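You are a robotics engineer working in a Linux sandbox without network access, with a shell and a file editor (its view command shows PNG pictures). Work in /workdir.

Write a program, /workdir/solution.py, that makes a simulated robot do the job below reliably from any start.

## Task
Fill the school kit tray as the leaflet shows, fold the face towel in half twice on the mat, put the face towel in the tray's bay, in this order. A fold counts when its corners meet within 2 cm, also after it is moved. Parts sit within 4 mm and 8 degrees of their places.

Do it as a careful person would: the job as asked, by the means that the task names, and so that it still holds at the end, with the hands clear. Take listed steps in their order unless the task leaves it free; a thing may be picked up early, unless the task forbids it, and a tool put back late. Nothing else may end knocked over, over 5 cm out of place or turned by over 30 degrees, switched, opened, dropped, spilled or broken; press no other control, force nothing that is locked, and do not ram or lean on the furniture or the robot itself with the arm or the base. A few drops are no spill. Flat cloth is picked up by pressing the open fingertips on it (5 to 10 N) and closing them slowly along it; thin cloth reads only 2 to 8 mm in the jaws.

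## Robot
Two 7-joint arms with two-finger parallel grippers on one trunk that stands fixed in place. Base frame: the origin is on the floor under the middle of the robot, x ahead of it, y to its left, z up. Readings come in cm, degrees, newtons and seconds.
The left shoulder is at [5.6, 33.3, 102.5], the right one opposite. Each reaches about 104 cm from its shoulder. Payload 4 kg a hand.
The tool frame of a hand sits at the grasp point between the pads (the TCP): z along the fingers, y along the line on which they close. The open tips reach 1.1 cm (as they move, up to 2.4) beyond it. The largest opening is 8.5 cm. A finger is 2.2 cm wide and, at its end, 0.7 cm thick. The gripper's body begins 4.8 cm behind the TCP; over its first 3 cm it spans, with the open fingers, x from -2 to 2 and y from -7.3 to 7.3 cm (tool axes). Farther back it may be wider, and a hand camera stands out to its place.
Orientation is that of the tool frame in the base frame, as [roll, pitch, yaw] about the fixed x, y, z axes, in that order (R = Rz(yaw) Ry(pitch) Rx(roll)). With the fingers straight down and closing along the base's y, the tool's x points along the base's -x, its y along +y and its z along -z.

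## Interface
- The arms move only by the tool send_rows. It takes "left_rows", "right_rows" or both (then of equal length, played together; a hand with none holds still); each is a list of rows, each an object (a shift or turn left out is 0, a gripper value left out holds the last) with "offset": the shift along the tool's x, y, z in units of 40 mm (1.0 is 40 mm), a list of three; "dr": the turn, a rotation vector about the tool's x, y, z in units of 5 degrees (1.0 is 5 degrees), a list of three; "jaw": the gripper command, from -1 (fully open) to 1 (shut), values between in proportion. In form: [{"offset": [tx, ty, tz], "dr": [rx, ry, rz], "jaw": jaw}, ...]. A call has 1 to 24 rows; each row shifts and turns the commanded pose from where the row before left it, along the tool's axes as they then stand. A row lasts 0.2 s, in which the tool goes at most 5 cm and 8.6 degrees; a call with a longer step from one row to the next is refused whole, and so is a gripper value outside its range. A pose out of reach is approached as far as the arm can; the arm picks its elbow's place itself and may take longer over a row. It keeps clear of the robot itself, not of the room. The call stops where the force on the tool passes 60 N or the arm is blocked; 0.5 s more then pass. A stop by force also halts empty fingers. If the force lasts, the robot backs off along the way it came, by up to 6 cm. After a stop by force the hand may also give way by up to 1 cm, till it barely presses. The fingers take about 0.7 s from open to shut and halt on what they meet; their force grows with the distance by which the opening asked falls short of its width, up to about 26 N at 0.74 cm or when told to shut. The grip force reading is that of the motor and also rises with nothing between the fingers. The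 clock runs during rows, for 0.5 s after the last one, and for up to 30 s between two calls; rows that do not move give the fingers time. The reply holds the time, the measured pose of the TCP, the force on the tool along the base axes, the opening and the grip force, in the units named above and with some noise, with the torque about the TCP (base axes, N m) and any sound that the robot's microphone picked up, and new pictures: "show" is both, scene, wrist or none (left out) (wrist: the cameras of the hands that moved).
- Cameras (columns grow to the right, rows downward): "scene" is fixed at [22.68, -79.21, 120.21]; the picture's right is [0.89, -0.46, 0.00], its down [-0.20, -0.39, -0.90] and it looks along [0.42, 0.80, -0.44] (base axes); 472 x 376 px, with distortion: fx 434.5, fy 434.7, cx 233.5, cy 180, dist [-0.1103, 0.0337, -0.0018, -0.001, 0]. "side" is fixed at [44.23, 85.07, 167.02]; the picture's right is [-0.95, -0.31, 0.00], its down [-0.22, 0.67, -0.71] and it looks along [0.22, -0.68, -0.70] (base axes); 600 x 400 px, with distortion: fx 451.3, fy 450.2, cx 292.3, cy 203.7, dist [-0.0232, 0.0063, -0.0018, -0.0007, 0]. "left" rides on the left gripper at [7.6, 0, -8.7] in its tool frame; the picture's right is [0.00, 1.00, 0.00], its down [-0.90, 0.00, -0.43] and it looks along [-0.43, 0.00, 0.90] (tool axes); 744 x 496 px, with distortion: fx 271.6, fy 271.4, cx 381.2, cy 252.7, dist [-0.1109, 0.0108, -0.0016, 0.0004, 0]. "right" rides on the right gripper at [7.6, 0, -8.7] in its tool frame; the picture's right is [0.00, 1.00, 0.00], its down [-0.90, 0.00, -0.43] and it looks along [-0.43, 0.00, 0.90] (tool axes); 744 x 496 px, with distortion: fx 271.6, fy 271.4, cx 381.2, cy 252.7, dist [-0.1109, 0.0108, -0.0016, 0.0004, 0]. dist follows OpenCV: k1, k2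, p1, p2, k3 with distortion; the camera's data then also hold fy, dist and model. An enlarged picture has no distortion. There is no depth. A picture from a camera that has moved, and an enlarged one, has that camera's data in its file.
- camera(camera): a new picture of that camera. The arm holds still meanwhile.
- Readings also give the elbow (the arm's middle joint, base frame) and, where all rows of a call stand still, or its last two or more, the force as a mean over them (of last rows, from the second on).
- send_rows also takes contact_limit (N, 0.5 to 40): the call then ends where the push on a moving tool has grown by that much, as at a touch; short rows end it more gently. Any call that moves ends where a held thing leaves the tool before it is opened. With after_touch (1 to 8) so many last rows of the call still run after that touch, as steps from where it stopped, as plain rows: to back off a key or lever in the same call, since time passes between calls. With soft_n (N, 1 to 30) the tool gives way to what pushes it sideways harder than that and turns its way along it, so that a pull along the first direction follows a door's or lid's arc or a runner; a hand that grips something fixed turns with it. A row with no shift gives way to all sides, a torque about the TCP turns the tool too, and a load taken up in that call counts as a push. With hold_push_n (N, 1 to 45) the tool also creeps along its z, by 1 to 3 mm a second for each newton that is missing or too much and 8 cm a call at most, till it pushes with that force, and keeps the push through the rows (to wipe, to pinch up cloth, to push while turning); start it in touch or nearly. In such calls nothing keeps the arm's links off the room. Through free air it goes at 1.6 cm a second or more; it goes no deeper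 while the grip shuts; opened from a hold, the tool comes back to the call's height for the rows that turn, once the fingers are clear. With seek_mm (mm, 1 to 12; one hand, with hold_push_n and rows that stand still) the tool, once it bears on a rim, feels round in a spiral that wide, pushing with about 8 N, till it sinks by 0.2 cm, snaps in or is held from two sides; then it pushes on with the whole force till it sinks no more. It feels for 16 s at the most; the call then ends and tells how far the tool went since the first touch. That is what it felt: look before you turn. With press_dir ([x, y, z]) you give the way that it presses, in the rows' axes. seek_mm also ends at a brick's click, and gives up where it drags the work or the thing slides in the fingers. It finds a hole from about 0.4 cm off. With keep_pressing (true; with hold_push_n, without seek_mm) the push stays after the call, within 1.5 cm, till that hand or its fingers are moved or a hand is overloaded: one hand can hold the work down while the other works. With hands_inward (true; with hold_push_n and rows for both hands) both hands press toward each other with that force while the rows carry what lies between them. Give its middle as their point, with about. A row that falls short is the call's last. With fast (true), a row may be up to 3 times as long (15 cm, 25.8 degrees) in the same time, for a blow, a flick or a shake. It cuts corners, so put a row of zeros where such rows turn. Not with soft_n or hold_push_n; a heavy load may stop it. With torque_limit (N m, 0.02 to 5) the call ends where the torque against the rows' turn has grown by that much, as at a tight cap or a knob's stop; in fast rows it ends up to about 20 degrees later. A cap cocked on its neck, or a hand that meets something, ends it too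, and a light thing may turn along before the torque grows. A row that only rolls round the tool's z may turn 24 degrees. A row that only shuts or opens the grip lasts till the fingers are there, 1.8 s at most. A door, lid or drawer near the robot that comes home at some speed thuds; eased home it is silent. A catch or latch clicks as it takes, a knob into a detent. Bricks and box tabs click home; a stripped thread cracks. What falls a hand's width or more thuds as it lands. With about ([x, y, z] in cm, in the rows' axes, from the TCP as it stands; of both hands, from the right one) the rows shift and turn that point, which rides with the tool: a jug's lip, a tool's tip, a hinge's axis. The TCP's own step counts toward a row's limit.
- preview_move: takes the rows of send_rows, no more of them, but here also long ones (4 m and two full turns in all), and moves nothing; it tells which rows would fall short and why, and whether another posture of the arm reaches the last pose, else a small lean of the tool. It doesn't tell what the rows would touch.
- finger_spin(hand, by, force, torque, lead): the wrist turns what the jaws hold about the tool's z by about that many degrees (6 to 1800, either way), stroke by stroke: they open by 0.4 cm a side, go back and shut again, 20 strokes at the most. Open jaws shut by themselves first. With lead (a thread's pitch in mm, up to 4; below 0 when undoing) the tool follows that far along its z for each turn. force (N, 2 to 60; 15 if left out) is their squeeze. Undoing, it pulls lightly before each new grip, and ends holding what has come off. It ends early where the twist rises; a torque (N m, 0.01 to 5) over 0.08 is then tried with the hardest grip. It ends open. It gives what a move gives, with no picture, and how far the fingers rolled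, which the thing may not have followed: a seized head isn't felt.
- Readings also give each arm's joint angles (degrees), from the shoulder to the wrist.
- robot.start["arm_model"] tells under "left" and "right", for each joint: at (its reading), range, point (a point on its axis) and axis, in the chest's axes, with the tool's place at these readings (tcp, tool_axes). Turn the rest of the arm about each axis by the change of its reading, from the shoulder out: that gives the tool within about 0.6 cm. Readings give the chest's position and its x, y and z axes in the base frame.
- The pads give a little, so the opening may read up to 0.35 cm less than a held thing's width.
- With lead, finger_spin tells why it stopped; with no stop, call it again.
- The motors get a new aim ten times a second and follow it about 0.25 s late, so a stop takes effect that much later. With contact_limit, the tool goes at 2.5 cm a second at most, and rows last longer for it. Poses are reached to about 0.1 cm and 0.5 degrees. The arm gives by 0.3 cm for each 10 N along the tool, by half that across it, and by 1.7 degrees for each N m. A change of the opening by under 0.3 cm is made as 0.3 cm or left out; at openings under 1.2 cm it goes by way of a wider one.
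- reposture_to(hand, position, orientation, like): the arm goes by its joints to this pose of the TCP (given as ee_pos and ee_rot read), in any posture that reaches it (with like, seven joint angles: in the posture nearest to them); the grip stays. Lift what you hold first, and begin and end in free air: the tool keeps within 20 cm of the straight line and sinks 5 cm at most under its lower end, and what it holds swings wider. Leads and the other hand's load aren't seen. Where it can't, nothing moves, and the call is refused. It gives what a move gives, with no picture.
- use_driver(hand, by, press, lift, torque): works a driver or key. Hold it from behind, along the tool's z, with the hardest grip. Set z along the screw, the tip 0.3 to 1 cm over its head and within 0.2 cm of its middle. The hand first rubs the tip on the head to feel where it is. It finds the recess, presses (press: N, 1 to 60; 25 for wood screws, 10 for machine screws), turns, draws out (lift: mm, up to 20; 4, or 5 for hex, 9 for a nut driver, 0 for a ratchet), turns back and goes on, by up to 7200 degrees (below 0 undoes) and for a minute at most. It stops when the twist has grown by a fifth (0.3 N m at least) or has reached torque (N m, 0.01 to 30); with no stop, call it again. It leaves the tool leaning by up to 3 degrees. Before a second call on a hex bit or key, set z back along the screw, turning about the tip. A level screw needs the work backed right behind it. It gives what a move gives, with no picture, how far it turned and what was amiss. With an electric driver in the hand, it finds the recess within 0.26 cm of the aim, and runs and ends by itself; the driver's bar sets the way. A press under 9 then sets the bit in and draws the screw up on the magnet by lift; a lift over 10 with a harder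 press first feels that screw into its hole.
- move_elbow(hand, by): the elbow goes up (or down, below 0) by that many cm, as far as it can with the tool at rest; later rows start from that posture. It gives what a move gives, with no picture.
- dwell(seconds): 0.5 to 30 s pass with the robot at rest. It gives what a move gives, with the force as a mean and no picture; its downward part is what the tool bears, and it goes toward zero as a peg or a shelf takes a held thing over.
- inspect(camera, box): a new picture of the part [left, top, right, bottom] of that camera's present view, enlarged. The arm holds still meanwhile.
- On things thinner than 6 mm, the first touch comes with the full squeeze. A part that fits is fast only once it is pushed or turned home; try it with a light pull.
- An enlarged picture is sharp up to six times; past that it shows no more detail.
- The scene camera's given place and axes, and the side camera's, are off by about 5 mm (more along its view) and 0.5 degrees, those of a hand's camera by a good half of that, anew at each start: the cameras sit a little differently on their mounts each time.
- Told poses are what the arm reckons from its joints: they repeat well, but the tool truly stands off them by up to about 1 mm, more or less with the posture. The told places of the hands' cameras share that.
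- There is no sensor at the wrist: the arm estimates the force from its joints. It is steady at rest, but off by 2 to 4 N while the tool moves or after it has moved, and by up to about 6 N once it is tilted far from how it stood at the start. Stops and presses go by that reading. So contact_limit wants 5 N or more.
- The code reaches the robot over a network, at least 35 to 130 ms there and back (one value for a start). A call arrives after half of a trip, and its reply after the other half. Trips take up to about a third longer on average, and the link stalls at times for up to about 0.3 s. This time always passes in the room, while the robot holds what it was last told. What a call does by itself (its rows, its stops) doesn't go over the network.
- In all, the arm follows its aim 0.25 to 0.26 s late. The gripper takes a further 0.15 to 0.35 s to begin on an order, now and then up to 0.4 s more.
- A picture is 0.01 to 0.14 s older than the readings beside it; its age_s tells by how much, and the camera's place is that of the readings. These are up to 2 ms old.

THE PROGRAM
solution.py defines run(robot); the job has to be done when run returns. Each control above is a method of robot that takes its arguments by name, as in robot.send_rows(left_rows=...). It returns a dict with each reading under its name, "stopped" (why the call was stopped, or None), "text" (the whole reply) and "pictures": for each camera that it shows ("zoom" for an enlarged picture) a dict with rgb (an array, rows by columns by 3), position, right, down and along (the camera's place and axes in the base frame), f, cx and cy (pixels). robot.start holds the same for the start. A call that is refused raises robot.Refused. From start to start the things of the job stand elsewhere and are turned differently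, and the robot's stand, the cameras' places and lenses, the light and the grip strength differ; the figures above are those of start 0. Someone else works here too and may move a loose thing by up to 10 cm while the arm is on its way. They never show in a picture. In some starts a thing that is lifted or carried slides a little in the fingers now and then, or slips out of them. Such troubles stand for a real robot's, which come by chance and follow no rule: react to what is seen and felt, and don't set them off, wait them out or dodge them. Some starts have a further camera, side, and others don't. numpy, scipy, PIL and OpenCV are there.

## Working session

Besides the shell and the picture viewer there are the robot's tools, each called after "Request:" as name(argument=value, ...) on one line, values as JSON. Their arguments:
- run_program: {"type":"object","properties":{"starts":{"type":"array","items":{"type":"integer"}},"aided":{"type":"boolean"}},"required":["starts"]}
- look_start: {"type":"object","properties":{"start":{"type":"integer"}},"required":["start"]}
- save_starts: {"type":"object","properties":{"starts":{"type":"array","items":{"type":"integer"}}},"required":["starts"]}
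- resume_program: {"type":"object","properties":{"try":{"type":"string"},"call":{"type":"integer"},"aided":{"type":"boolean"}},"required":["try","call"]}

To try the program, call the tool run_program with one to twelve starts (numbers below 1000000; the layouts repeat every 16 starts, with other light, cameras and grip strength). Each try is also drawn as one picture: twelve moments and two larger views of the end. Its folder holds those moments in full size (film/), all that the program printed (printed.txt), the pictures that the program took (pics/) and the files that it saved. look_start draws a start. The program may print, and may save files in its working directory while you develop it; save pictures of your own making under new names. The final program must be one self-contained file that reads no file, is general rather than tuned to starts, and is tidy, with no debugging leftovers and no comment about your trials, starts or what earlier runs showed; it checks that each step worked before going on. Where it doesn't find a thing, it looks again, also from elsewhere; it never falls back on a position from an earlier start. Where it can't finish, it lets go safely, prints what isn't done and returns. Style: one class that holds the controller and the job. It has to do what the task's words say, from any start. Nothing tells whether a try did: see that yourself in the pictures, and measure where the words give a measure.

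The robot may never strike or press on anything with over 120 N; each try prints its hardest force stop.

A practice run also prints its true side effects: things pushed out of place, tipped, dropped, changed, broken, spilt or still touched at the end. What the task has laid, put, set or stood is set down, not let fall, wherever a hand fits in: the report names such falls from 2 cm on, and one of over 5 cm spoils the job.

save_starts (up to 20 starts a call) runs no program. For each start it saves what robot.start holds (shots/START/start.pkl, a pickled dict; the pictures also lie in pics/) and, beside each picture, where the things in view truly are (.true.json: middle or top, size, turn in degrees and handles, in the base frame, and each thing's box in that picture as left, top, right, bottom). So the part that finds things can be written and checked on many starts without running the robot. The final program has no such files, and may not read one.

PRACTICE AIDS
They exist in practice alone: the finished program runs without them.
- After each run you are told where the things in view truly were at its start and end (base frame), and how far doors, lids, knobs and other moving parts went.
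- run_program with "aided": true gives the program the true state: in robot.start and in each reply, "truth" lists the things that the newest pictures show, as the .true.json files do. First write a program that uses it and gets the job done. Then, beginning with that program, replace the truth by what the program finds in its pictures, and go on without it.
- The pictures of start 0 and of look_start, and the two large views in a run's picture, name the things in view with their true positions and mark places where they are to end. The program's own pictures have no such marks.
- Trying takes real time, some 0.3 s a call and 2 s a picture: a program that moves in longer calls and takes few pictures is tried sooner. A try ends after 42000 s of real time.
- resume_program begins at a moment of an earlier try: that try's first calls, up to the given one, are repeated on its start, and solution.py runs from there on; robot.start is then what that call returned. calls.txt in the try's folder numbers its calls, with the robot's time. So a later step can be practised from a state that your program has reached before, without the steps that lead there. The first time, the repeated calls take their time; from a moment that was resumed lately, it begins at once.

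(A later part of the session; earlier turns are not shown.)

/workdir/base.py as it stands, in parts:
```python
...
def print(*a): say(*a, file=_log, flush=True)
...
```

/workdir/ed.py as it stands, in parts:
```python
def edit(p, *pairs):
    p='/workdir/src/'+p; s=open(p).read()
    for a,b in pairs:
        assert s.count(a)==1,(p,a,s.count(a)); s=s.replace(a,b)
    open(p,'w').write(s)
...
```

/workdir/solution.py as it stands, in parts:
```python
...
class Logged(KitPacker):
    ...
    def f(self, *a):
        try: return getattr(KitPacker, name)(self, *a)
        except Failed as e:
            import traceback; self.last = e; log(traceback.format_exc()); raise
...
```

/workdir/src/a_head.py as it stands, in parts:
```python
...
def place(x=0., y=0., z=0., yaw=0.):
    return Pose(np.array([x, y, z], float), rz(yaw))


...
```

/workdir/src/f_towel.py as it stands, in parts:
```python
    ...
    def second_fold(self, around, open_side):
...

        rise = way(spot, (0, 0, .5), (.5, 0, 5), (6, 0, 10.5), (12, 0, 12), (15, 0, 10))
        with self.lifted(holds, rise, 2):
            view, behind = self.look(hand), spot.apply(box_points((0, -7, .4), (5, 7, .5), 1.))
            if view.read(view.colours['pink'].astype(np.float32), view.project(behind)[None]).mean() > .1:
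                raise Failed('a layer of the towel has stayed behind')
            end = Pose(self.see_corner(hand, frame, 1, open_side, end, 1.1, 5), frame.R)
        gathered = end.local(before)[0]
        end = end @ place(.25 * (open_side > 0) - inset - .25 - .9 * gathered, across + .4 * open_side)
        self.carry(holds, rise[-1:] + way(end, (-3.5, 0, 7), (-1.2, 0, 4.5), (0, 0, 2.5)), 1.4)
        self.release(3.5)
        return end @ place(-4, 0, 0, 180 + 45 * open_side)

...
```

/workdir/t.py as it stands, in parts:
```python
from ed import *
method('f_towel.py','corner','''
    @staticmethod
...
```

```bash
cd /workdir && cat src/b_move.py src/d_plan.py
```

```text
class KitPacker:
    """The controller of both arms, and the job."""

    def __init__(self, robot):
        self.robot = robot
        self.state = dict(robot.start)
        self.aim = {hand: self.pose(hand) for hand in HANDS}
        self.mount = {hand: self.pose(hand).inverse() @ camera_pose(robot.start['pictures'][hand]) for hand in HANDS}
        self.gains = dict.fromkeys(HANDS, 1.)
        self.bench = self.tray = self.stand = self.folded = None
        self.places, self.seated, self.held, self.astray, self.on_cloth = {}, [], {}, {}, []
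        self.shunned = []  # (hand, pose) that an arm has failed to take
        self.scoops = itertools.cycle(SCOOPS)

    # ------------------------------------------------------------------ moving

    def call(self, control, **arguments):
        reply = getattr(self.robot, control)(**arguments)
        self.state.update(reply)
        for hand in HANDS:
            if hand + '_rows' in arguments or arguments.get('hand') == hand:
                self.aim[hand] = self.pose(hand)
        if 'left the tool' in (reply.get('stopped') or ''):
            raise Slipped('something slipped out of the fingers')
        return reply

    def pose(self, hand):
        return Pose(np.array(self.state[hand + '_ee_pos'], float),
                    Rotation.from_euler('xyz', self.state[hand + '_ee_rot'], degrees=True).as_matrix())

    def width(self, hand):
        return self.state[hand + '_grip_width']

    @staticmethod
    def line(hand, start, end, step=4.6, turning=7.5):
        """Poses from start to end, a row apart; the tool rolls the way that keeps its last joint in range."""
        axis = np.cross(start.R[:, 2], end.R[:, 2])
        swing = np.degrees(np.arctan2(norm(axis), start.R[:, 2] @ end.R[:, 2]))
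        wanted = roll(hand, end) - roll(hand, start)
        twist = wanted + wrap(heading(end.R[:, 0] @ turn(unit(axis), swing) @ start.R) - wanted)
        count = int(max(norm(end.p - start.p) / step, np.hypot(swing, twist) / turning)) + 1
        return [Pose(start.p + t * (end.p - start.p), turn(unit(axis), swing * t) @ start.R @ rz(twist * t))
                for t in np.arange(1, count + 1) / count]

    def rows(self, hand, path):
        rows, last = [], self.aim[hand]
        for pose in path:
            change = last.inverse() @ pose
            vector = Rotation.from_matrix(change.R).as_rotvec(degrees=True)
            count = int(max(norm(change.p) / 4.95, norm(vector) / 8.5)) + 1
            for i in range(count):
                offset = Rotation.from_rotvec(-vector * i / count, degrees=True).apply(change.p / count)
                rows.append({'offset': (offset / 4).tolist(), 'dr': (vector / count / 5).tolist()})
            last = pose
        return rows

    def follow(self, paths, width=None, **options):
        """Plays paths of one or both hands together, with one opening or one for each row; tells whether they ran to their end."""
        rows = {hand: self.rows(hand, path) for hand, path in paths.items()}
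        count = max(map(len, rows.values()))
        for some in rows.values():
            some += [{} for _ in range(count - len(some))]
            for row, opening in zip(some, () if width is None else np.atleast_1d(width)):
                row['jaw'] = jaw(opening)
        for i in range(0, count, 24):
            reply = self.call('send_rows', **{hand + '_rows': some[i:i + 24] for hand, some in rows.items()}, **options)
            if reply['stopped'] or 'out of reach' in reply['text']:
                return False
        for hand, path in paths.items():  # friction stops the arm a little short of its aim
            self.aim[hand] = self.pose(hand).shifted(.6 * np.clip(path[-1].p - self.pose(hand).p, -.15, .15))
        return True

    def move(self, goals, step=4.6, **options):
        return self.follow({hand: self.line(hand, self.pose(hand), goal, step) for hand, goal in goals.items()}, **options)

    def sweep(self, hand, poses, step, **options):
        """Moves a hand straight from pose to pose."""
        path = [self.pose(hand)]
        for pose in poses:
            path += self.line(hand, path[-1], pose, step, 5.)
        if not self.follow({hand: path[1:]}, **options):
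            raise Failed('the %s arm is held up' % hand)

    def rise(self, hand, by, step=1.2):
        self.move({hand: self.pose(hand).shifted(by * UP)}, step)

    def grip(self, hand, width):
        self.call('send_rows', **{hand + '_rows': [{'jaw': jaw(width)}]})

    def bulk(self, hand, spacing):
        """Points of a hand and what it holds, in the tool frame."""
        points = hand_points(self.width(hand), 2 * spacing)
        if hand not in self.held:
            return points
        part, grip = self.held[hand]
        return np.vstack([points, grip.tool.local(part_points(part, spacing))])

    def raised(self, hand, pose, level):
        return pose.shifted(max(0., level - pose.apply(self.bulk(hand, 50.))[:, 2].min()) * UP)

    def within_reach(self, hand, pose):
        """Leans a pose about its lowest point till the arm reaches it with a bent wrist; near the shoulder it rises."""
        bulk = self.bulk(hand, 50.)
        for _ in range(60):
            offset = wrist_offset(hand, pose)
            too_far = norm(offset) > 72.6
            if norm(offset) < 27:
                pose = pose.shifted(.5 * UP)
                continue
            if not too_far and wrist_angles(hand, pose)[0] >= LEAST_BEND:
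                break
            pivot = min(pose.apply(bulk), key=lambda point: point[2])
            lean = turn(unit(np.cross(offset, offset + SHOULDER[hand] - pivot)) if too_far else flat(np.cross(UP, offset)), 1.)
            pose = Pose(pivot + lean @ (pose.p - pivot), lean @ pose.R)
        return pose

    def lifts(self, hand, path):
        """How far each pose of a path has to rise: an empty hand passes over everything, a load as low as is safe."""
        if hand not in self.held:
            bulk = self.bulk(hand, 50.)
            return np.array([max(0., CLEAR - pose.apply(bulk)[:, 2].min()) for pose in path])
        tops = np.vstack([points for points, _ in self.obstacles(self.tray, self.places, None)[1:]])
        tree, bulk, lifts = spatial.cKDTree(tops[:, :2]), self.bulk(hand, 1.5), []
        for pose in path:
            points = pose.apply(bulk)
            margin = min(4., 1.3 + .2 * min(norm((pose.p - end.p)[:2]) for end in (path[0], path[-1])))
            pairs = spatial.cKDTree(points[:, :2]).sparse_distance_matrix(tree, margin, output_type='ndarray')
            lifts.append(np.r_[0, TABLE + 3.5 - points[:, 2], tops[pairs['j'], 2] + 2 - points[pairs['i'], 2]].max())
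        return ndimage.maximum_filter1d(lifts, 5)

    def route(self, hand, goal):
        """A path straight up, across above what is on the bench, and straight down to the goal."""
        start = self.pose(hand)
        level = [start] + self.line(hand, start, goal, 1.5 if hand in self.held else 2.3, 3.75)
        for i in range(1, len(level) - 1):
            inward = wrist_angles(hand, level[i])[0]
            lean = np.clip(20 - inward, 0, 3 * min(i, len(level) - 1 - i))
            level[i] = Pose(level[i].p, turn(flat(np.cross(UP, wrist_offset(hand, level[i]))), lean) @ level[i].R)
        across = [pose.shifted(lift * UP) for pose, lift in zip(level, self.lifts(hand, level))]
        path = self.line(hand, start, across[0], 3.) + across[::2] + across[-1:] * 2 + self.line(hand, across[-1], goal, 3.)
        return [self.within_reach(hand, pose) for pose in path[:-1]] + [goal]

    def travel(self, hand, goal, width=None):
        """Takes a hand to a pose over the top of everything, in another posture of the arm if need be."""
        swivel, shoulder, _, _, _, wrist, _ = self.state[hand + '_joint angles']
        if hand not in self.held and (wrist < -LEAST_BEND or shoulder < -8 and abs(swivel) > 80):
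            self.unwind(hand)
        if not self.follow({hand: self.route(hand, goal)}, width=width):
            self.unwind(hand)
            if not self.follow({hand: self.route(hand, goal)}, width=width):
                self.shunned.append((hand, goal))
                raise Failed('the %s arm cannot get there' % hand)

    def unwind(self, hand):
        """Draws a hand back, high over the bench, and gives the arm its plain posture: elbow up, wrist unwound."""
        self.move({hand: self.within_reach(hand, self.raised(hand, self.pose(hand), CLEAR + 6))})
        here, azimuth = self.pose(hand), 5 * SIDE[hand]
        spot = at(SHOULDER[hand] + 40 * rz(azimuth)[:, 0], CLEAR + 16)
        self.move({hand: Pose(spot, tool(azimuth + roll(hand, here) * -.8))})
        self.elbow_up(hand, 2)
        for lean in (0, 45):
            with contextlib.suppress(self.robot.Refused):
                orientation = Rotation.from_matrix(tool(azimuth, lean)).as_euler('xyz', degrees=True)
                return self.call('reposture_to', hand=hand, position=spot.tolist(), orientation=orientation.tolist(),
                                 like=[-5., 10., 0., 100., 0., 65. - lean, 0.])
            here = self.pose(hand)
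            wrist = here.p - WRIST * here.R[:, 2]
            swing = np.cross(here.R[:, 2], unit(wrist - self.state[hand + '_elbow']))
            R = turn(unit(swing), np.degrees(np.arcsin(norm(swing)))) @ here.R
            self.move({hand: Pose(spot, R)})

    def elbow_up(self, hand, least=5):
        gain = joints(hand, self.pose(hand))[1, 2] - self.state[hand + '_elbow'][2]
        if gain > least:
            with contextlib.suppress(self.robot.Refused):
                self.call('move_elbow', hand=hand, by=float(gain - .5))

    def park(self, hand):
        rest = Pose(np.array([43, 52 * SIDE[hand], 100.]), tool(0, 10))
        if norm(self.pose(hand).p - rest.p) > 2:
            self.travel(hand, rest)
            self.elbow_up(hand)

    # ------------------------------------------------------------------ choosing grips

    def seat(self, part, tray=None):
        return (tray or self.tray) @ place(*part.socket, FLOOR)

    def obstacles(self, tray, places, without):
        """What a hand has to keep clear of, as (points, wanted gap) for each thing; the cabinet comes first."""
        rim, block = (box_points((low, -10, 0), (high, 10, TRAY_HEIGHT), 1.) for low, high in ((-15, 5), (5, 15)))
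        rim, block = rim[(np.abs(rim[:, :2] - BAY[:2]).max(1) > 9.5) & (rim[:, 2] > 1)], block[block[:, 2] > 1]
        leaflet = box_points((0, 1, 0), (0, 61, 29), 2.5) @ turn(Y, 30).T + LEAFLET[0, 0] * X
        cabinet = box_points(*CABINET, 3.)
        things = [(self.bench.apply(cabinet), 3.), (self.bench.apply(leaflet), 1.5), (tray.apply(rim), .8), (tray.apply(block), .3)]
        if self.stand:
            things.append((self.stand.apply(box_points((-2.2, -5.3, 0), (2.2, 5.3, 3), 1.)), 1.2))
        return things + [(pose.apply(part_points(part)), 1.2) for part, pose in places.items() if part is not without]

    @staticmethod
    def grips(part, lying):
        """The ways to hold a part by its upper end; one that lies also by its middle, the fingertips short of its far side."""
        found = []
        depths = (1.9,) if part is ERASER else (3.,) if part is NOTEBOOK else (3.2, 2.2)
        sides = (0,) if part.round else (90, 270) if part is NOTEBOOK else (0, 90, 180, 270)
        leans = (-45, -30, -15, 0, 10, 20, 27, 35, 42, 50, 60) + (-120, -100, -75, 75, 100, 120) * lying
        amidships = [(azimuth, lean, part.size[2] / 2 + 1.1) for azimuth in sides for lean in (-90, 90) if lying]
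        for azimuth, lean, depth in list(itertools.product(sides, leans, depths)) + amidships:
            width, breadth, R = part.size[azimuth % 180 == 0], part.size[azimuth % 180 > 0], tool(azimuth, lean)
            sine, cosine = abs(R[2, 0]), abs(R[2, 2])
            beyond = min(1.2 * sine, breadth / 2 - .15 - 1.1 * cosine) if lying and abs(lean) > 40 else 1.2 * sine
            ends = (part.size[2] - depth + 1.1 * sine) * UP + beyond * flat(R[:, 2])
            for aside in (-2.9, 2.9) if part is NOTEBOOK else (0,):
                if aside * R[1, 2] <= 1e-6:
                    pose = Pose(ends + aside * Y - tip(width) * R[:, 2], R)
                    cost = (lean / 40) ** 2 + 2 * abs(depths[0] - depth) + width / 3
                    skews = (0, -1, 1, -1.6, 1.6) if part is NOTEBOOK else (0,)
                    found += [Grip(pose, width, lean, skew, cost + 10 * abs(skew)) for skew in skews]
        return found

    @staticmethod
    def taking_pose(source, grip):
        """Where the hand goes to take a part; a skew grip leans toward one face to gain reach."""
        pose = source @ grip.tool
        toward = grip.skew * np.sign(grip.tool.R[1, 2])
        return Pose(pose.p, source.R @ rz(7 * toward) @ turn(Y, -3 * grip.skew) @ grip.tool.R) if grip.skew else pose

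    @staticmethod
    def opening(grip, taking):
        return min(8.5, grip.width + (1.6 if taking else .7))

    def grip_cost(self, hand, grip, where, things, taking):
        """How awkward and how tight it is for a hand to take or leave a part at a pose."""
        pose = self.taking_pose(where, grip) if taking else where @ grip.tool
        cost, width = strain(hand, pose), self.opening(grip, taking)
        if cost == np.inf:
            return cost
        middles, halves = hand_boxes(width)
        if (pose.apply(middles)[:, 2] - halves @ np.abs(pose.R[2]) < TABLE + np.where(middles[:, 2] > -3, .05, 1.5)).any():
            return np.inf
        for points, wanted in things:
            gap = hand_gap(pose, width, points)
            cost += 8 * above(-gap, -wanted, wanted) + 100 * (gap < .15)
        return cost + sum(15 + 50 * (angle_between(pose, failed) < 25) for which, failed in self.shunned
                          if which == hand and norm((pose.p - failed.p)[:2]) < 4)

    @staticmethod
    def alike(part, pose):
        """The poses in which a part looks and fits the same."""
        turns = range(0, 360, 15) if part.round else (0, 180) if part is CRAYONS else (0,)
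        return [pose @ place(yaw=angle) for angle in turns]

    def best_ends(self, part, holds, pose, things, taking):
        """For each hold (hand, grip) that works, the best of a part's like poses: {number: (cost, pose)}."""
        ends = {i: cheapest((self.grip_cost(*hold, where, things, taking), where) for where in self.alike(part, pose))
                for i, hold in enumerate(holds) if taking or not hold[1].skew}
        return {i: end for i, end in ends.items() if end[0] < np.inf}

    def plan(self, part, tray, places):
        """The best way for a part to its socket, as (cost, legs), with as few changes of grip as will do."""
        things = self.obstacles(tray, places, part)
        lying = part in places and bool(places[part].R[2, 2] < .7)
        holds = list(itertools.product(HANDS, self.grips(part, lying)))
        if self.held:
            holds += [(hand, grip._replace(skew=0)) for hand, (_, grip) in self.held.items()]
            ways = {len(holds) - 1: (0, [Leg(*holds[-1], None, None)])}
        else:
            ways = {i: (cost + holds[i][1].cost, [Leg(*holds[i], where, None)])
                    for i, (cost, where) in self.best_ends(part, holds, places[part], things, True).items()}
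        leaves = self.best_ends(part, holds, self.seat(part, tray), things, False)
        best = np.inf, None
        for good_enough in (8, 30, np.inf):
            best = cheapest([best] + [(cost + leaves[i][0] + above(abs(holds[i][1].lean - 8), 12, 10), ending(legs, leaves[i][1]))
                                      for i, (cost, legs) in ways.items() if i in leaves])
            if best[0] <= good_enough:
                return best
            ways = self.handovers(ways, holds) if part is NOTEBOOK else self.stopovers(ways, holds, part, tray, things, lying)

    def stopovers(self, ways, holds, part, tray, things, lying):
        """Carries ways on by setting the part down in the bay, or on a free spot of the bench, and taking it anew."""
        everything = np.vstack([points for points, _ in things])
        free = [spot for spot in (self.bench @ place(u, v) for v in (57, 64, 72, 80) for u in (-13, -6))
                if norm(everything[:, :2] - spot.p[:2]).min() > 6.5]
        spots = [(0, tray @ place(-4, 1.5, FLOOR))] + [(3, spot) for spot in free[:1]]
        rests = [place(yaw=yaw) for yaw in range(0, 1 if part.round else 180 if part is CRAYONS else 360, 15)]
        rests += [place(yaw=yaw) @ stance.shifted(-part.size[2] / 2 * X) for stance in stances(part)[1:] * lying for yaw in range(0, 360, 45)]
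        longer = {}
        for (extra, spot), rest in itertools.product(spots, rests):
            near = [thing for thing in things if norm(thing[0] - spot.p).min() < 22]
            stops = self.alike(part, spot @ rest)
            arrival = np.inf, None
            for (cost, legs), stop in itertools.product(sorted(ways.values(), key=lambda way: way[0]), stops):
                if cost < arrival[0]:
                    arrival = cheapest([arrival, (cost + self.grip_cost(*legs[-1][:2], stop, near, False), ending(legs, stop))])
            for (i, (hand, grip)), stop in itertools.product(enumerate(holds), stops):
                cost, known = arrival[0] + extra + SECOND_GRIP + grip.cost, longer.get(i, (np.inf,))[0]
                if cost < known:
                    cost += self.grip_cost(hand, grip, stop, near, True)
                    if cost < known:
                        longer[i] = cost, arrival[1] + [Leg(hand, grip, stop, None)]
        return longer

    def handovers(self, ways, holds):
        """Carries ways on by passing the notebook from hand to hand in the air."""
        meetings = [self.bench @ place(-8, v, 6, yaw) for v in (22, 32) for yaw in range(0, 360, 15)]
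        strains = np.array([[strain(hand, meeting @ grip.tool) for meeting in meetings] for hand, grip in holds])
        across = np.array([meeting.R[1] for meeting in meetings])
        longer = {}
        for i, (cost, legs) in sorted(ways.items(), key=lambda item: item[1][0]):
            giver, first = holds[i]
            points = first.tool.apply(hand_points(first.width, 2.5))
            for j, (taker, second) in enumerate(holds):
                apart = across @ (second.tool.R[:, 2] - first.tool.R[:, 2]) * SIDE[giver]
                effort = cost + SECOND_GRIP + second.cost + strains[i] + strains[j] + above(-apart, -.8, .25)
                known = longer.get(j, (np.inf,))[0]
                if giver == taker or second.skew or effort.min() >= known:
                    continue
                gap = min(hand_gap(second.tool.shifted(-back * second.tool.R[:, 2]), 3.5, points) for back in (0, 3, 6))
                total, meeting = effort.min() + above(-gap, -2.5, 1), meetings[effort.argmin()]
                if gap > 1 and total < known:
                    longer[j] = total, ending(legs, meeting) + [Leg(taker, second, meeting, None)]
        return longer
```

```bash
cd /workdir && python - <<'E'
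from ed import *
edit('f_towel.py',("end @ place(.25 * (open_side > 0) - inset - .25 - .9 * gathered, across + .4 * open_side)","end @ place(.15 - inset - .9 * gathered, across + .4 * open_side)"))
E
printf '\n\ndef run(robot):\n    KitPacker(robot).work()\n' > src/z_run.py
cat > final.sh <<'E'
#!/bin/bash
cd /workdir/src; cat a_head.py a_see.py b_move.py c_see.py d_plan.py e_parts.py f_towel.py z_run.py > ../solution.py; python -m py_compile ../solution.py && wc -l ../solution.py
E
chmod +x final.sh; ./final.sh; tail -8 solution.py; grep -n "log(\|truth\|open(\|pickle\|P\.get\|P\[" solution.py; python -m pyflakes solution.py 2>&1 | head; python -c "import solution"
cat > judge.py <<'E'
import sys,re,glob,numpy as np,ast
# judge.py: reads the run reply pasted files if any, else the report in the run folder
for d in sorted(glob.glob('runs/%s_start*'%sys.argv[1])): print(d, [f.split('/')[-1] for f in glob.glob(d+'/*')]); break
E
python judge.py 054; cat runs/054_start290/printed.txt | head
```

```text
1761 ../solution.py
            print('Not done: %s (%s).' % ('; '.join(to_do), trouble))
        else:
            print('Done: the tray is filled, and the towel lies folded in its bay.')
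        self.clear_up()


def run(robot):
    KitPacker(robot).work()
465:        image = cv2.GaussianBlur(np.log(self.rgb.astype(np.float32) + 25), (0, 0), 1.)
python3.13: No module named pyflakes
runs/054_start229 ['log.txt', 'film', 'calls.txt', 'solution.py', 'printed.txt', 'shots.pkl', 'pics', 'film.png']
```

Request:
run_program(starts=[332,333,334,335,336,337,338,339,340,341,342,343])

```text
start 332: the program ran to its end; ended at 724 s after 403 calls; force stops 0; side effects: none; picture: runs/055_start332/film.png
truly, at the start (base frame, cm): crayon box middle [66.8, 23.2, 77.7], turned 68.0 degrees; yellow squared notebook middle [75.9, 25.9, 80.6], turned -115.0 degrees; eraser middle [63.4, 36.8, 75.8], turned -85.0 degrees; pencil tube middle [58.8, 42.2, 78.0], turned -66.0 degrees; glue stick middle [56.4, 29.7, 77.2], turned -64.0 degrees; highlighter middle [62.0, 30.0, 77.5], turned -89.0 degrees; face towel middle [70.7, 3.0, 73.3], its own corners [[54.2, 17.8, 73.3], [55.9, -12.4, 73.4], [86.3, -11.2, 73.3], [84.5, 18.9, 73.6]], 100% lying open; mat top [71.6, 0.5, 73.0], turned -90.0 degrees; tray's bay top [65.6, -31.0, 73.4], turned -90.0 degrees; notebook stand middle [75.9, 25.9, 74.6], turned -115.0 degrees; kit tray middle [70.6, -31.0, 74.7], turned -90.0 degrees
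truly, at the end (base frame, cm): crayon box middle [78.7, -25.7, 78.1], turned -90.0 degrees; yellow squared notebook middle [84.1, -31.1, 80.7], turned -90.0 degrees; eraser middle [83.8, -23.7, 76.2], turned -90.0 degrees; pencil tube middle [78.7, -33.1, 78.4], turned -90.0 degrees; glue stick middle [78.6, -38.4, 77.6], turned -57.0 degrees; highlighter middle [83.7, -38.6, 77.9], turned -72.0 degrees; face towel middle [66.1, -31.7, 74.6], its own corners [[58.6, -24.0, 74.4], [58.6, -24.6, 74.9], [59.8, -24.6, 75.8], [58.9, -24.2, 73.8]], 27% lying open; mat top [71.6, 0.5, 73.0], turned -90.0 degrees; tray's bay top [65.7, -31.1, 73.4], turned -90.0 degrees; left steel cupboard door middle [70.7, -78.8, 92.0], turned to 0.0 degrees (shut 0.0, open 105.0)
truly, parts that move: left steel cupboard door turns from 0 (shut) to 105 (open) degrees: 0 at the start, 0 to 0 on the way, 0 at the end
Done: the tray is filled, and the towel lies folded in its bay.

start 333: the program ran to its end; ended at 687 s after 395 calls; force stops 0; side effects: none; picture: runs/055_start333/film.png
truly, at the start (base frame, cm): crayon box middle [59.8, 51.5, 77.7], turned 126.0 degrees; yellow squared notebook middle [75.4, 35.7, 80.6], turned -59.0 degrees; eraser middle [64.2, 35.3, 75.8], turned -108.0 degrees; pencil tube middle [76.8, 47.1, 78.0], turned -54.0 degrees; glue stick middle [61.4, 27.9, 77.2], turned -107.0 degrees; highlighter middle [70.8, 48.4, 77.5], turned -125.0 degrees; face towel middle [69.4, 4.6, 73.3], its own corners [[53.5, 20.1, 73.3], [54.0, -10.1, 73.4], [84.3, -10.3, 73.3], [83.9, 19.9, 73.6]], 100% lying open; mat top [71.6, 5.5, 73.0], turned -90.0 degrees; tray's bay top [65.6, -26.0, 73.4], turned -90.0 degrees; notebook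 stand middle [75.4, 35.7, 74.6], turned -59.0 degrees
truly, at the end (base frame, cm): crayon box middle [78.7, -20.3, 78.1], turned 90.0 degrees; yellow squared notebook middle [84.2, -26.0, 80.7], turned -90.0 degrees; eraser middle [83.9, -18.4, 76.2], turned -90.0 degrees; pencil tube middle [78.7, -28.1, 78.4], turned -86.0 degrees; glue stick middle [78.7, -33.3, 77.6], turned -95.0 degrees; highlighter middle [83.9, -33.5, 77.9], turned -76.0 degrees; face towel middle [65.5, -27.2, 74.6], its own corners [[58.0, -20.0, 74.3], [58.8, -20.1, 74.9], [59.0, -19.7, 75.8], [58.5, -19.3, 73.8]], 27% lying open; mat top [71.6, 5.5, 73.0], turned -90.0 degrees; tray's bay top [65.8, -26.1, 73.4], turned -90.0 degrees; left steel cupboard door middle [70.7, -73.8, 92.0], turned to 0.0 degrees (shut 0.0, open 105.0); notebook stand middle [75.4, 35.7, 74.6], turned -59.0 degrees
truly, parts that move: left steel cupboard door turns from 0 (shut) to 105 (open) degrees: 0 at the start, 0 to 0 on the way, 0 at the end
Done: the tray is filled, and the towel lies folded in its bay.

start 334: the program ran to its end; ended at 677 s after 394 calls; force stops 0; side effects: none; picture: runs/055_start334/film.png
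truly, at the start (base frame, cm): crayon box middle [57.0, 25.9, 77.7], turned -162.0 degrees; yellow squared notebook middle [79.3, 32.8, 80.6], turned -64.0 degrees; eraser middle [73.0, 45.2, 75.8], turned -72.0 degrees; pencil tube middle [63.9, 51.0, 78.0], turned -29.0 degrees; glue stick middle [66.5, 29.3, 77.2], turned -67.0 degrees; highlighter middle [66.7, 40.0, 77.5], turned -84.0 degrees; face towel middle [74.3, 2.7, 73.3], its own corners [[58.0, 17.8, 73.3], [59.2, -12.4, 73.4], [89.6, -11.8, 73.3], [88.4, 18.4, 73.6]], 100% lying open; mat top [71.6, 5.5, 73.0], turned -90.0 degrees; tray's bay top [65.6, -26.0, 73.4], turned -90.0 degrees; tall riser middle [18.0, 90.5, 79.0], turned 0.0 degrees; purple notebook pack middle [17.5, 98.5, 83.9], turned 0.0 degrees; kit tray middle [70.6, -26.0, 74.7], turned -90.0 degrees; blue notebook pack middle [17.5, 104.5, 83.9], turned 0.0 degrees; tall riser middle [4.0, 90.5, 79.0], turned 0.0 degrees
truly, at the end (base frame, cm): crayon box middle [78.7, -20.4, 78.1], turned 91.0 degrees; yellow squared notebook middle [84.1, -26.0, 80.7], turned -90.0 degrees; eraser middle [83.8, -18.6, 76.2], turned -90.0 degrees; pencil tube middle [78.7, -28.2, 78.4], turned -134.0 degrees; glue stick middle [78.7, -33.3, 77.6], turned -41.0 degrees; highlighter middle [83.8, -33.5, 77.9], turned -63.0 degrees; face towel middle [65.7, -27.7, 74.7], its own corners [[58.7, -19.7, 74.4], [58.3, -21.0, 74.8], [59.2, -19.9, 75.7], [59.2, -19.8, 73.8]], 27% lying open; mat top [71.6, 5.5, 73.0], turned -90.0 degrees; tray's bay top [65.7, -26.1, 73.4], turned -90.0 degrees; left steel cupboard door middle [70.7, -73.8, 92.0], turned to 0.0 degrees (shut 0.0, open 105.0)
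truly, parts that move: left steel cupboard door turns from 0 (shut) to 105 (open) degrees: 0 at the start, 0 to 0 on the way, 0 at the end
Done: the tray is filled, and the towel lies folded in its bay.

start 335: the program ran to its end; ended at 690 s after 403 calls; force stops 0; side effects: none; picture: runs/055_start335/film.png
truly, at the start (base frame, cm): crayon box middle [63.8, 20.9, 77.7], turned -89.0 degrees; yellow squared notebook middle [72.1, 29.7, 80.6], turned -86.0 degrees; eraser middle [56.1, 22.9, 75.8], turned -94.0 degrees; pencil tube middle [72.7, 39.7, 78.0], turned -176.0 degrees; glue stick middle [62.4, 30.4, 77.2], turned -57.0 degrees; highlighter middle [67.0, 26.9, 77.5], turned -105.0 degrees; face towel middle [73.0, 3.7, 73.3], its own corners [[56.8, 18.5, 73.3], [58.3, -11.5, 73.4], [88.6, -10.5, 73.3], [86.3, 19.6, 73.6]], 100% lying open; mat top [71.6, 0.5, 73.0], turned -90.0 degrees; tray's bay top [65.6, -31.0, 73.4], turned -90.0 degrees; kit tray middle [70.6, -31.0, 74.7], turned -90.0 degrees; tall riser middle [18.0, 85.5, 79.0], turned 0.0 degrees
truly, at the end (base frame, cm): crayon box middle [78.6, -25.5, 78.1], turned -90.0 degrees; yellow squared notebook middle [84.1, -31.1, 80.7], turned -90.0 degrees; eraser middle [83.8, -23.6, 76.2], turned -90.0 degrees; pencil tube middle [78.6, -33.2, 78.4], turned 130.0 degrees; glue stick middle [78.6, -38.4, 77.6], turned -39.0 degrees; highlighter middle [83.8, -38.7, 77.9], turned -108.0 degrees; face towel middle [66.4, -32.1, 74.7], its own corners [[59.4, -25.0, 74.3], [58.7, -25.1, 74.8], [59.6, -24.5, 75.7], [59.7, -24.4, 73.8]], 27% lying open; mat top [71.6, 0.5, 73.0], turned -90.0 degrees; tray's bay top [65.7, -31.1, 73.4], turned -90.0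 degrees; left steel cupboard door middle [70.7, -78.8, 92.0], turned to 0.0 degrees (shut 0.0, open 105.0); notebook stand middle [72.1, 29.7, 74.6], turned -86.0 degrees
truly, parts that move: left steel cupboard door turns from 0 (shut) to 105 (open) degrees: 0 at the start, 0 to 0 on the way, 0 at the end
Done: the tray is filled, and the towel lies folded in its bay.

start 336: the program ran to its end; ended at 748 s after 418 calls; force stops 0; side effects: none; picture: runs/055_start336/film.png
truly, at the start (base frame, cm): crayon box middle [63.2, 43.5, 77.7], turned 84.0 degrees; yellow squared notebook middle [75.3, 21.7, 80.6], turned -58.0 degrees; eraser middle [67.9, 23.2, 75.8], turned -79.0 degrees; pencil tube middle [59.0, 19.3, 78.0], turned -161.0 degrees; glue stick middle [66.3, 35.3, 77.2], turned -83.0 degrees; highlighter middle [61.1, 25.2, 77.5], turned -78.0 degrees; face towel middle [72.7, -2.7, 73.3], its own corners [[55.6, 11.4, 73.3], [58.6, -18.7, 73.4], [88.8, -16.3, 73.3], [85.9, 13.8, 73.6]], 100% lying open; mat top [71.6, 0.5, 73.0], turned -90.0 degrees; tray's bay top [65.6, -31.0, 73.4], turned -90.0 degrees; kit tray middle [70.6, -31.0, 74.7], turned -90.0 degrees; notebook stand middle [75.3, 21.7, 74.6], turned -58.0 degrees
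truly, at the end (base frame, cm): crayon box middle [78.4, -25.2, 78.1], turned -90.0 degrees; yellow squared notebook middle [84.0, -30.9, 80.7], turned -90.0 degrees; eraser middle [83.7, -23.3, 76.2], turned -90.0 degrees; pencil tube middle [78.5, -32.9, 78.4], turned 167.0 degrees; glue stick middle [78.5, -38.1, 77.6], turned -120.0 degrees; highlighter middle [83.6, -38.4, 77.9], turned -93.0 degrees; face towel middle [66.7, -31.7, 74.7], its own corners [[59.4, -24.5, 74.3], [58.9, -24.9, 75.3], [60.0, -24.6, 76.0], [59.6, -24.7, 73.7]], 27% lying open; mat top [71.6, 0.5, 73.0], turned -90.0 degrees; tray's bay top [65.6, -30.9, 73.4], turned -90.0 degrees; left steel cupboard door middle [70.7, -78.8, 92.0], turned to 0.0 degrees (shut 0.0, open 105.0)
truly, parts that move: left steel cupboard door turns from 0 (shut) to 105 (open) degrees: 0 at the start, 0 to 0 on the way, 0 at the end
Done: the tray is filled, and the towel lies folded in its bay.

start 337: the program ran to its end; ended at 736 s after 427 calls; force stops 0; side effects: none; picture: runs/055_start337/film.png
truly, at the start (base frame, cm): crayon box middle [75.8, 33.5, 77.7], turned -37.0 degrees; yellow squared notebook middle [75.5, 17.6, 80.6], turned -102.0 degrees; eraser middle [65.7, 31.4, 75.8], turned -125.0 degrees; pencil tube middle [63.0, 19.2, 78.0], turned -68.0 degrees; glue stick middle [69.6, 28.6, 77.2], turned -91.0 degrees; highlighter middle [66.8, 36.1, 77.5], turned -115.0 degrees; face towel middle [72.4, -8.8, 73.3], its own corners [[55.9, 6.0, 73.3], [57.6, -24.2, 73.4], [88.0, -23.0, 73.3], [86.2, 7.1, 73.6]], 100% lying open; mat top [71.6, -4.5, 73.0], turned -90.0 degrees; tray's bay top [65.6, -36.0, 73.4], turned -90.0 degrees; notebook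 stand middle [75.5, 17.6, 74.6], turned -102.0 degrees
truly, at the end (base frame, cm): crayon box middle [78.8, -30.3, 78.1], turned -90.0 degrees; yellow squared notebook middle [84.3, -35.9, 80.7], turned -90.0 degrees; eraser middle [84.1, -28.4, 76.2], turned -90.0 degrees; pencil tube middle [78.9, -38.0, 78.4], turned -63.0 degrees; glue stick middle [78.8, -43.2, 77.6], turned -69.0 degrees; highlighter middle [84.0, -43.5, 77.9], turned -74.0 degrees; face towel middle [66.4, -37.1, 74.7], its own corners [[59.1, -29.5, 74.3], [59.8, -29.8, 74.9], [59.6, -29.5, 75.8], [59.6, -29.1, 73.8]], 27% lying open; mat top [71.6, -4.5, 73.0], turned -90.0 degrees; tray's bay top [65.9, -36.0, 73.4], turned -90.0 degrees; left steel cupboard door middle [70.7, -83.8, 92.0], turned to 0.0 degrees (shut 0.0, open 105.0); tall riser middle [18.0, 80.5, 79.0], turned 0.0 degrees; kit tray middle [70.9, -36.0, 74.7], turned -90.0 degrees
truly, parts that move: left steel cupboard door turns from 0 (shut) to 105 (open) degrees: 0 at the start, 0 to 0 on the way, 0 at the end
Done: the tray is filled, and the towel lies folded in its bay.

start 338: the program ran to its end; ended at 619 s after 376 calls; force stops 0; side effects: none; picture: runs/055_start338/film.png
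truly, at the start (base frame, cm): crayon box middle [32.7, 72.0, 77.7], turned 179.0 degrees; yellow squared notebook middle [51.5, 68.9, 80.6], turned -42.0 degrees; eraser middle [28.1, 68.3, 75.8], turned -66.0 degrees; pencil tube middle [36.0, 51.7, 78.0], turned -53.0 degrees; glue stick middle [25.9, 58.4, 77.2], turned -82.0 degrees; highlighter middle [30.2, 62.4, 77.5], turned -19.0 degrees; face towel middle [55.1, 44.1, 73.3], its own corners [[32.9, 43.3, 73.3], [55.1, 22.8, 73.4], [76.1, 44.7, 73.3], [53.8, 64.8, 74.0]], 100% lying open; mat top [57.4, 43.9, 73.0], turned -45.0 degrees; tray's bay top [75.4, 17.4, 73.4], turned -45.0 degrees; notebook stand middle [51.5, 68.9, 74.6], turned -42.0 degrees
truly, at the end (base frame, cm): crayon box middle [80.8, 30.8, 78.1], turned 135.0 degrees; yellow squared notebook middle [88.6, 30.6, 80.7], turned -45.0 degrees; eraser middle [83.0, 35.7, 76.2], turned -45.0 degrees; pencil tube middle [86.2, 25.4, 78.4], turned -137.0 degrees; glue stick middle [89.8, 21.7, 77.6], turned 165.0 degrees; highlighter middle [93.7, 25.1, 77.9], turned -36.0 degrees; face towel middle [76.1, 16.7, 74.7], its own corners [[66.3, 16.7, 75.8], [66.2, 17.6, 75.1], [65.9, 16.8, 74.4], [65.8, 17.8, 73.9]], 26% lying open; mat top [57.4, 43.9, 73.0], turned -45.0 degrees; tray's bay top [75.6, 17.6, 73.4], turned -45.0 degrees; notebook stand middle [51.5, 68.9, 74.6], turned -42.0 degrees; leaflet middle [81.2, 61.7, 86.3], turned -39.0 degrees
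truly, parts that move: left steel cupboard door turns from 0 (shut) to 105 (open) degrees: 0 at the start, 0 to 0 on the way, 0 at the end
Done: the tray is filled, and the towel lies folded in its bay.

start 339: the program ran to its end; ended at 665 s after 420 calls; force stops 0; side effects: none; picture: runs/055_start339/film.png
truly, at the start (base frame, cm): crayon box middle [65.9, 22.9, 77.7], turned -142.0 degrees; yellow squared notebook middle [84.7, 19.8, 80.6], turned -121.0 degrees; eraser middle [76.1, 23.3, 75.8], turned -97.0 degrees; pencil tube middle [64.7, 15.3, 78.0], turned -20.0 degrees; glue stick middle [67.1, 31.4, 77.2], turned -101.0 degrees; highlighter middle [55.4, 26.0, 77.5], turned -110.0 degrees; face towel middle [72.0, -6.9, 73.3], its own corners [[58.3, 10.6, 73.3], [54.7, -19.4, 73.4], [84.8, -23.7, 73.3], [88.4, 6.3, 73.6]], 100% lying open; mat top [71.6, -4.5, 73.0], turned -90.0 degrees; tray's bay top [65.6, -36.0, 73.4], turned -90.0 degrees; tall riser middle [18.0, 80.5, 79.0], turned 0.0 degrees; purple notebook pack middle [17.5, 88.5, 83.9], turned 0.0 degrees; blue notebook pack middle [17.5, 94.5, 83.9], turned 0.0 degrees; tall riser middle [4.0, 80.5, 79.0], turned 0.0 degrees
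truly, at the end (base frame, cm): crayon box middle [78.6, -30.4, 78.1], turned 90.0 degrees; yellow squared notebook middle [84.1, -36.0, 80.7], turned -90.0 degrees; eraser middle [83.8, -28.4, 76.2], turned -90.0 degrees; pencil tube middle [78.6, -38.0, 78.4], turned -11.0 degrees; glue stick middle [78.6, -43.1, 77.6], turned -89.0 degrees; highlighter middle [83.8, -43.3, 77.9], turned -115.0 degrees; face towel middle [66.5, -37.1, 74.6], its own corners [[59.1, -29.6, 74.4], [59.1, -30.1, 75.2], [60.1, -29.9, 76.0], [59.5, -29.6, 73.8]], 26% lying open; mat top [71.6, -4.5, 73.0], turned -90.0 degrees; tray's bay top [65.7, -36.0, 73.4], turned -90.0 degrees; left steel cupboard door middle [70.7, -83.8, 92.0], turned to 0.0 degrees (shut 0.0, open 105.0); tall riser middle [18.0, 80.5, 79.0], turned 0.0 degrees; kit tray middle [70.7, -36.0, 74.7], turned -90.0 degrees
truly, parts that move: left steel cupboard door turns from 0 (shut) to 105 (open) degrees: 0 at the start, 0 to 0 on the way, 0 at the end
Done: the tray is filled, and the towel lies folded in its bay.

start 340: the program ran to its end; ended at 733 s after 420 calls; force stops 0; side effects: none; picture: runs/055_start340/film.png
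truly, at the start (base frame, cm): crayon box middle [75.8, 25.6, 77.7], turned 145.0 degrees; yellow squared notebook middle [73.8, 36.3, 80.6], turned -117.0 degrees; eraser middle [61.7, 43.8, 75.8], turned -84.0 degrees; pencil tube middle [64.0, 33.7, 78.0], turned -138.0 degrees; glue stick middle [65.6, 40.4, 77.2], turned -79.0 degrees; highlighter middle [67.6, 47.4, 77.5], turned -79.0 degrees; face towel middle [70.9, 3.6, 73.3], its own corners [[53.2, 17.0, 73.3], [57.5, -13.0, 73.4], [87.6, -9.2, 73.3], [83.3, 20.6, 73.6]], 100% lying open; mat top [71.6, 5.5, 73.0], turned -90.0 degrees; tray's bay top [65.6, -26.0, 73.4], turned -90.0 degrees; notebook stand middle [73.8, 36.3, 74.6], turned -117.0 degrees
truly, at the end (base frame, cm): crayon box middle [78.3, -20.1, 78.1], turned 90.0 degrees; yellow squared notebook middle [83.9, -25.6, 80.7], turned -90.0 degrees; eraser middle [83.5, -18.2, 76.2], turned -90.0 degrees; pencil tube middle [78.5, -27.7, 78.4], turned -145.0 degrees; glue stick middle [78.6, -32.9, 77.6], turned -93.0 degrees; highlighter middle [83.6, -33.1, 77.9], turned -99.0 degrees; face towel middle [66.4, -26.6, 74.6], its own corners [[59.0, -19.5, 74.3], [58.6, -19.5, 74.9], [59.8, -19.3, 75.8], [59.1, -19.9, 73.7]], 28% lying open; mat top [71.6, 5.5, 73.0], turned -90.0 degrees; tray's bay top [65.5, -25.9, 73.4], turned -90.0 degrees; left steel cupboard door middle [70.7, -73.8, 92.0], turned to 0.0 degrees (shut 0.0, open 105.0); notebook stand middle [73.8, 36.3, 74.6], turned -117.0 degrees
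truly, parts that move: left steel cupboard door turns from 0 (shut) to 105 (open) degrees: 0 at the start, 0 to 0 on the way, 0 at the end
Done: the tray is filled, and the towel lies folded in its bay.

start 341: the program ran to its end; ended at 746 s after 430 calls; force stops 0; side effects: none; picture: runs/055_start341/film.png
truly, at the start (base frame, cm): crayon box middle [75.2, 49.1, 77.7], turned -162.0 degrees; yellow squared notebook middle [70.4, 36.2, 80.6], turned -109.0 degrees; eraser middle [61.9, 45.5, 75.8], turned -98.0 degrees; pencil tube middle [59.9, 54.2, 78.0], turned 66.0 degrees; glue stick middle [66.1, 44.6, 77.2], turned -92.0 degrees; highlighter middle [69.6, 49.3, 77.5], turned -86.0 degrees; face towel middle [71.3, 8.2, 73.3], its own corners [[55.7, 24.0, 73.3], [55.6, -6.3, 73.4], [86.0, -6.9, 73.3], [86.0, 23.3, 73.6]], 100% lying open; mat top [71.6, 10.5, 73.0], turned -90.0 degrees; tray's bay top [65.6, -21.0, 73.4], turned -90.0 degrees; notebook stand middle [70.4, 36.2, 74.6], turned -109.0 degrees; kit tray middle [70.6, -21.0, 74.7], turned -90.0 degrees
truly, at the end (base frame, cm): crayon box middle [78.5, -15.1, 78.1], turned 91.0 degrees; yellow squared notebook middle [84.0, -20.7, 80.7], turned -90.0 degrees; eraser middle [83.7, -13.1, 76.2], turned -90.0 degrees; pencil tube middle [78.5, -22.8, 78.4], turned -29.0 degrees; glue stick middle [78.6, -27.8, 77.6], turned -61.0 degrees; highlighter middle [83.7, -28.1, 77.9], turned -45.0 degrees; face towel middle [65.5, -21.9, 74.7], its own corners [[58.4, -14.2, 74.3], [58.1, -14.7, 74.8], [58.6, -14.4, 75.7], [58.8, -14.2, 73.7]], 28% lying open; mat top [71.6, 10.5, 73.0], turned -90.0 degrees; tray's bay top [65.6, -20.8, 73.4], turned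 -90.0 degrees; left steel cupboard door middle [70.7, -68.8, 92.0], turned to 0.0 degrees (shut 0.0, open 105.0); notebook stand middle [70.4, 36.2, 74.6], turned -110.0 degrees
truly, parts that move: left steel cupboard door turns from 0 (shut) to 105 (open) degrees: 0 at the start, 0 to 0 on the way, 0 at the end
Done: the tray is filled, and the towel lies folded in its bay.

start 342: the program ran to its end; ended at 594 s after 353 calls; force stops 0; side effects: none; picture: runs/055_start342/film.png
truly, at the start (base frame, cm): crayon box middle [53.0, 69.4, 77.7], turned 141.0 degrees; yellow squared notebook middle [40.2, 57.6, 80.6], turned -25.0 degrees; eraser middle [37.1, 71.1, 75.8], turned -19.0 degrees; pencil tube middle [18.7, 75.2, 78.0], turned 155.0 degrees; glue stick middle [27.8, 58.9, 77.2], turned -82.0 degrees; highlighter middle [26.6, 66.8, 77.5], turned -57.0 degrees; face towel middle [58.3, 46.1, 73.3], its own corners [[36.2, 46.6, 73.3], [57.2, 24.9, 73.4], [79.4, 45.5, 73.3], [58.5, 67.2, 73.6]], 100% lying open; mat top [57.4, 43.9, 73.0], turned -45.0 degrees; tray's bay top [75.4, 17.4, 73.4], turned -45.0 degrees; notebook stand middle [40.2, 57.6, 74.6], turned -25.0 degrees
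truly, at the end (base frame, cm): crayon box middle [80.1, 30.5, 78.1], turned 136.0 degrees; yellow squared notebook middle [87.8, 30.4, 80.7], turned -44.0 degrees; eraser middle [82.3, 35.4, 76.2], turned -44.0 degrees; pencil tube middle [85.6, 25.1, 78.4], turned 88.0 degrees; glue stick middle [89.2, 21.3, 77.6], turned 180.0 degrees; highlighter middle [93.0, 24.9, 77.9], turned -89.0 degrees; face towel middle [75.8, 16.5, 74.6], its own corners [[66.0, 16.0, 75.7], [65.7, 17.2, 75.1], [65.5, 17.3, 74.4], [65.3, 17.3, 73.9]], 27% lying open; mat top [57.4, 43.9, 73.0], turned -45.0 degrees; tray's bay top [75.1, 17.2, 73.4], turned -44.0 degrees; notebook stand middle [40.2, 57.7, 74.6], turned -25.0 degrees; leaflet middle [81.9, 58.3, 86.3], turned -50.0 degrees
truly, parts that move: left steel cupboard door turns from 0 (shut) to 105 (open) degrees: 0 at the start, 0 to 0 on the way, 0 at the end
Done: the tray is filled, and the towel lies folded in its bay.

start 343: the program ran to its end; ended at 809 s after 459 calls; force stops 0; side effects: none; picture: runs/055_start343/film.png
truly, at the start (base frame, cm): crayon box middle [37.3, 51.1, 77.7], turned 96.0 degrees; yellow squared notebook middle [45.6, 67.7, 80.6], turned -8.0 degrees; eraser middle [30.1, 75.1, 75.8], turned -47.0 degrees; pencil tube middle [32.7, 61.6, 78.0], turned -121.0 degrees; glue stick middle [24.0, 54.2, 77.2], turned -35.0 degrees; highlighter middle [25.8, 71.3, 77.5], turned -47.0 degrees; face towel middle [58.3, 41.8, 73.3], its own corners [[36.3, 39.0, 73.3], [60.3, 20.6, 73.4], [79.2, 44.4, 73.3], [55.2, 62.7, 73.6]], 100% lying open; mat top [57.4, 43.9, 73.0], turned -45.0 degrees; tray's bay top [75.4, 17.4, 73.4], turned -45.0 degrees; notebook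 stand middle [45.6, 67.7, 74.6], turned -8.0 degrees
truly, at the end (base frame, cm): crayon box middle [80.4, 30.5, 78.1], turned 135.0 degrees; yellow squared notebook middle [88.3, 30.4, 80.7], turned -45.0 degrees; eraser middle [82.8, 35.6, 76.2], turned -45.0 degrees; pencil tube middle [86.0, 25.2, 78.4], turned 73.0 degrees; glue stick middle [89.6, 21.5, 77.6], turned -160.0 degrees; highlighter middle [93.4, 25.0, 77.9], turned -157.0 degrees; face towel middle [76.3, 17.0, 74.7], its own corners [[66.5, 16.5, 75.7], [66.4, 17.5, 75.1], [65.9, 17.0, 74.4], [65.8, 17.0, 73.8]], 26% lying open; mat top [57.4, 43.9, 73.0], turned -45.0 degrees; tray's bay top [75.4, 17.4, 73.4], turned -45.0 degrees; notebook stand middle [45.6, 67.7, 74.6], turned -8.0 degrees; leaflet middle [78.9, 60.8, 86.3], turned -46.0 degrees
truly, parts that move: left steel cupboard door turns from 0 (shut) to 105 (open) degrees: 0 at the start, 0 to 0 on the way, 0 at the end
Done: the tray is filled, and the towel lies folded in its bay.
```

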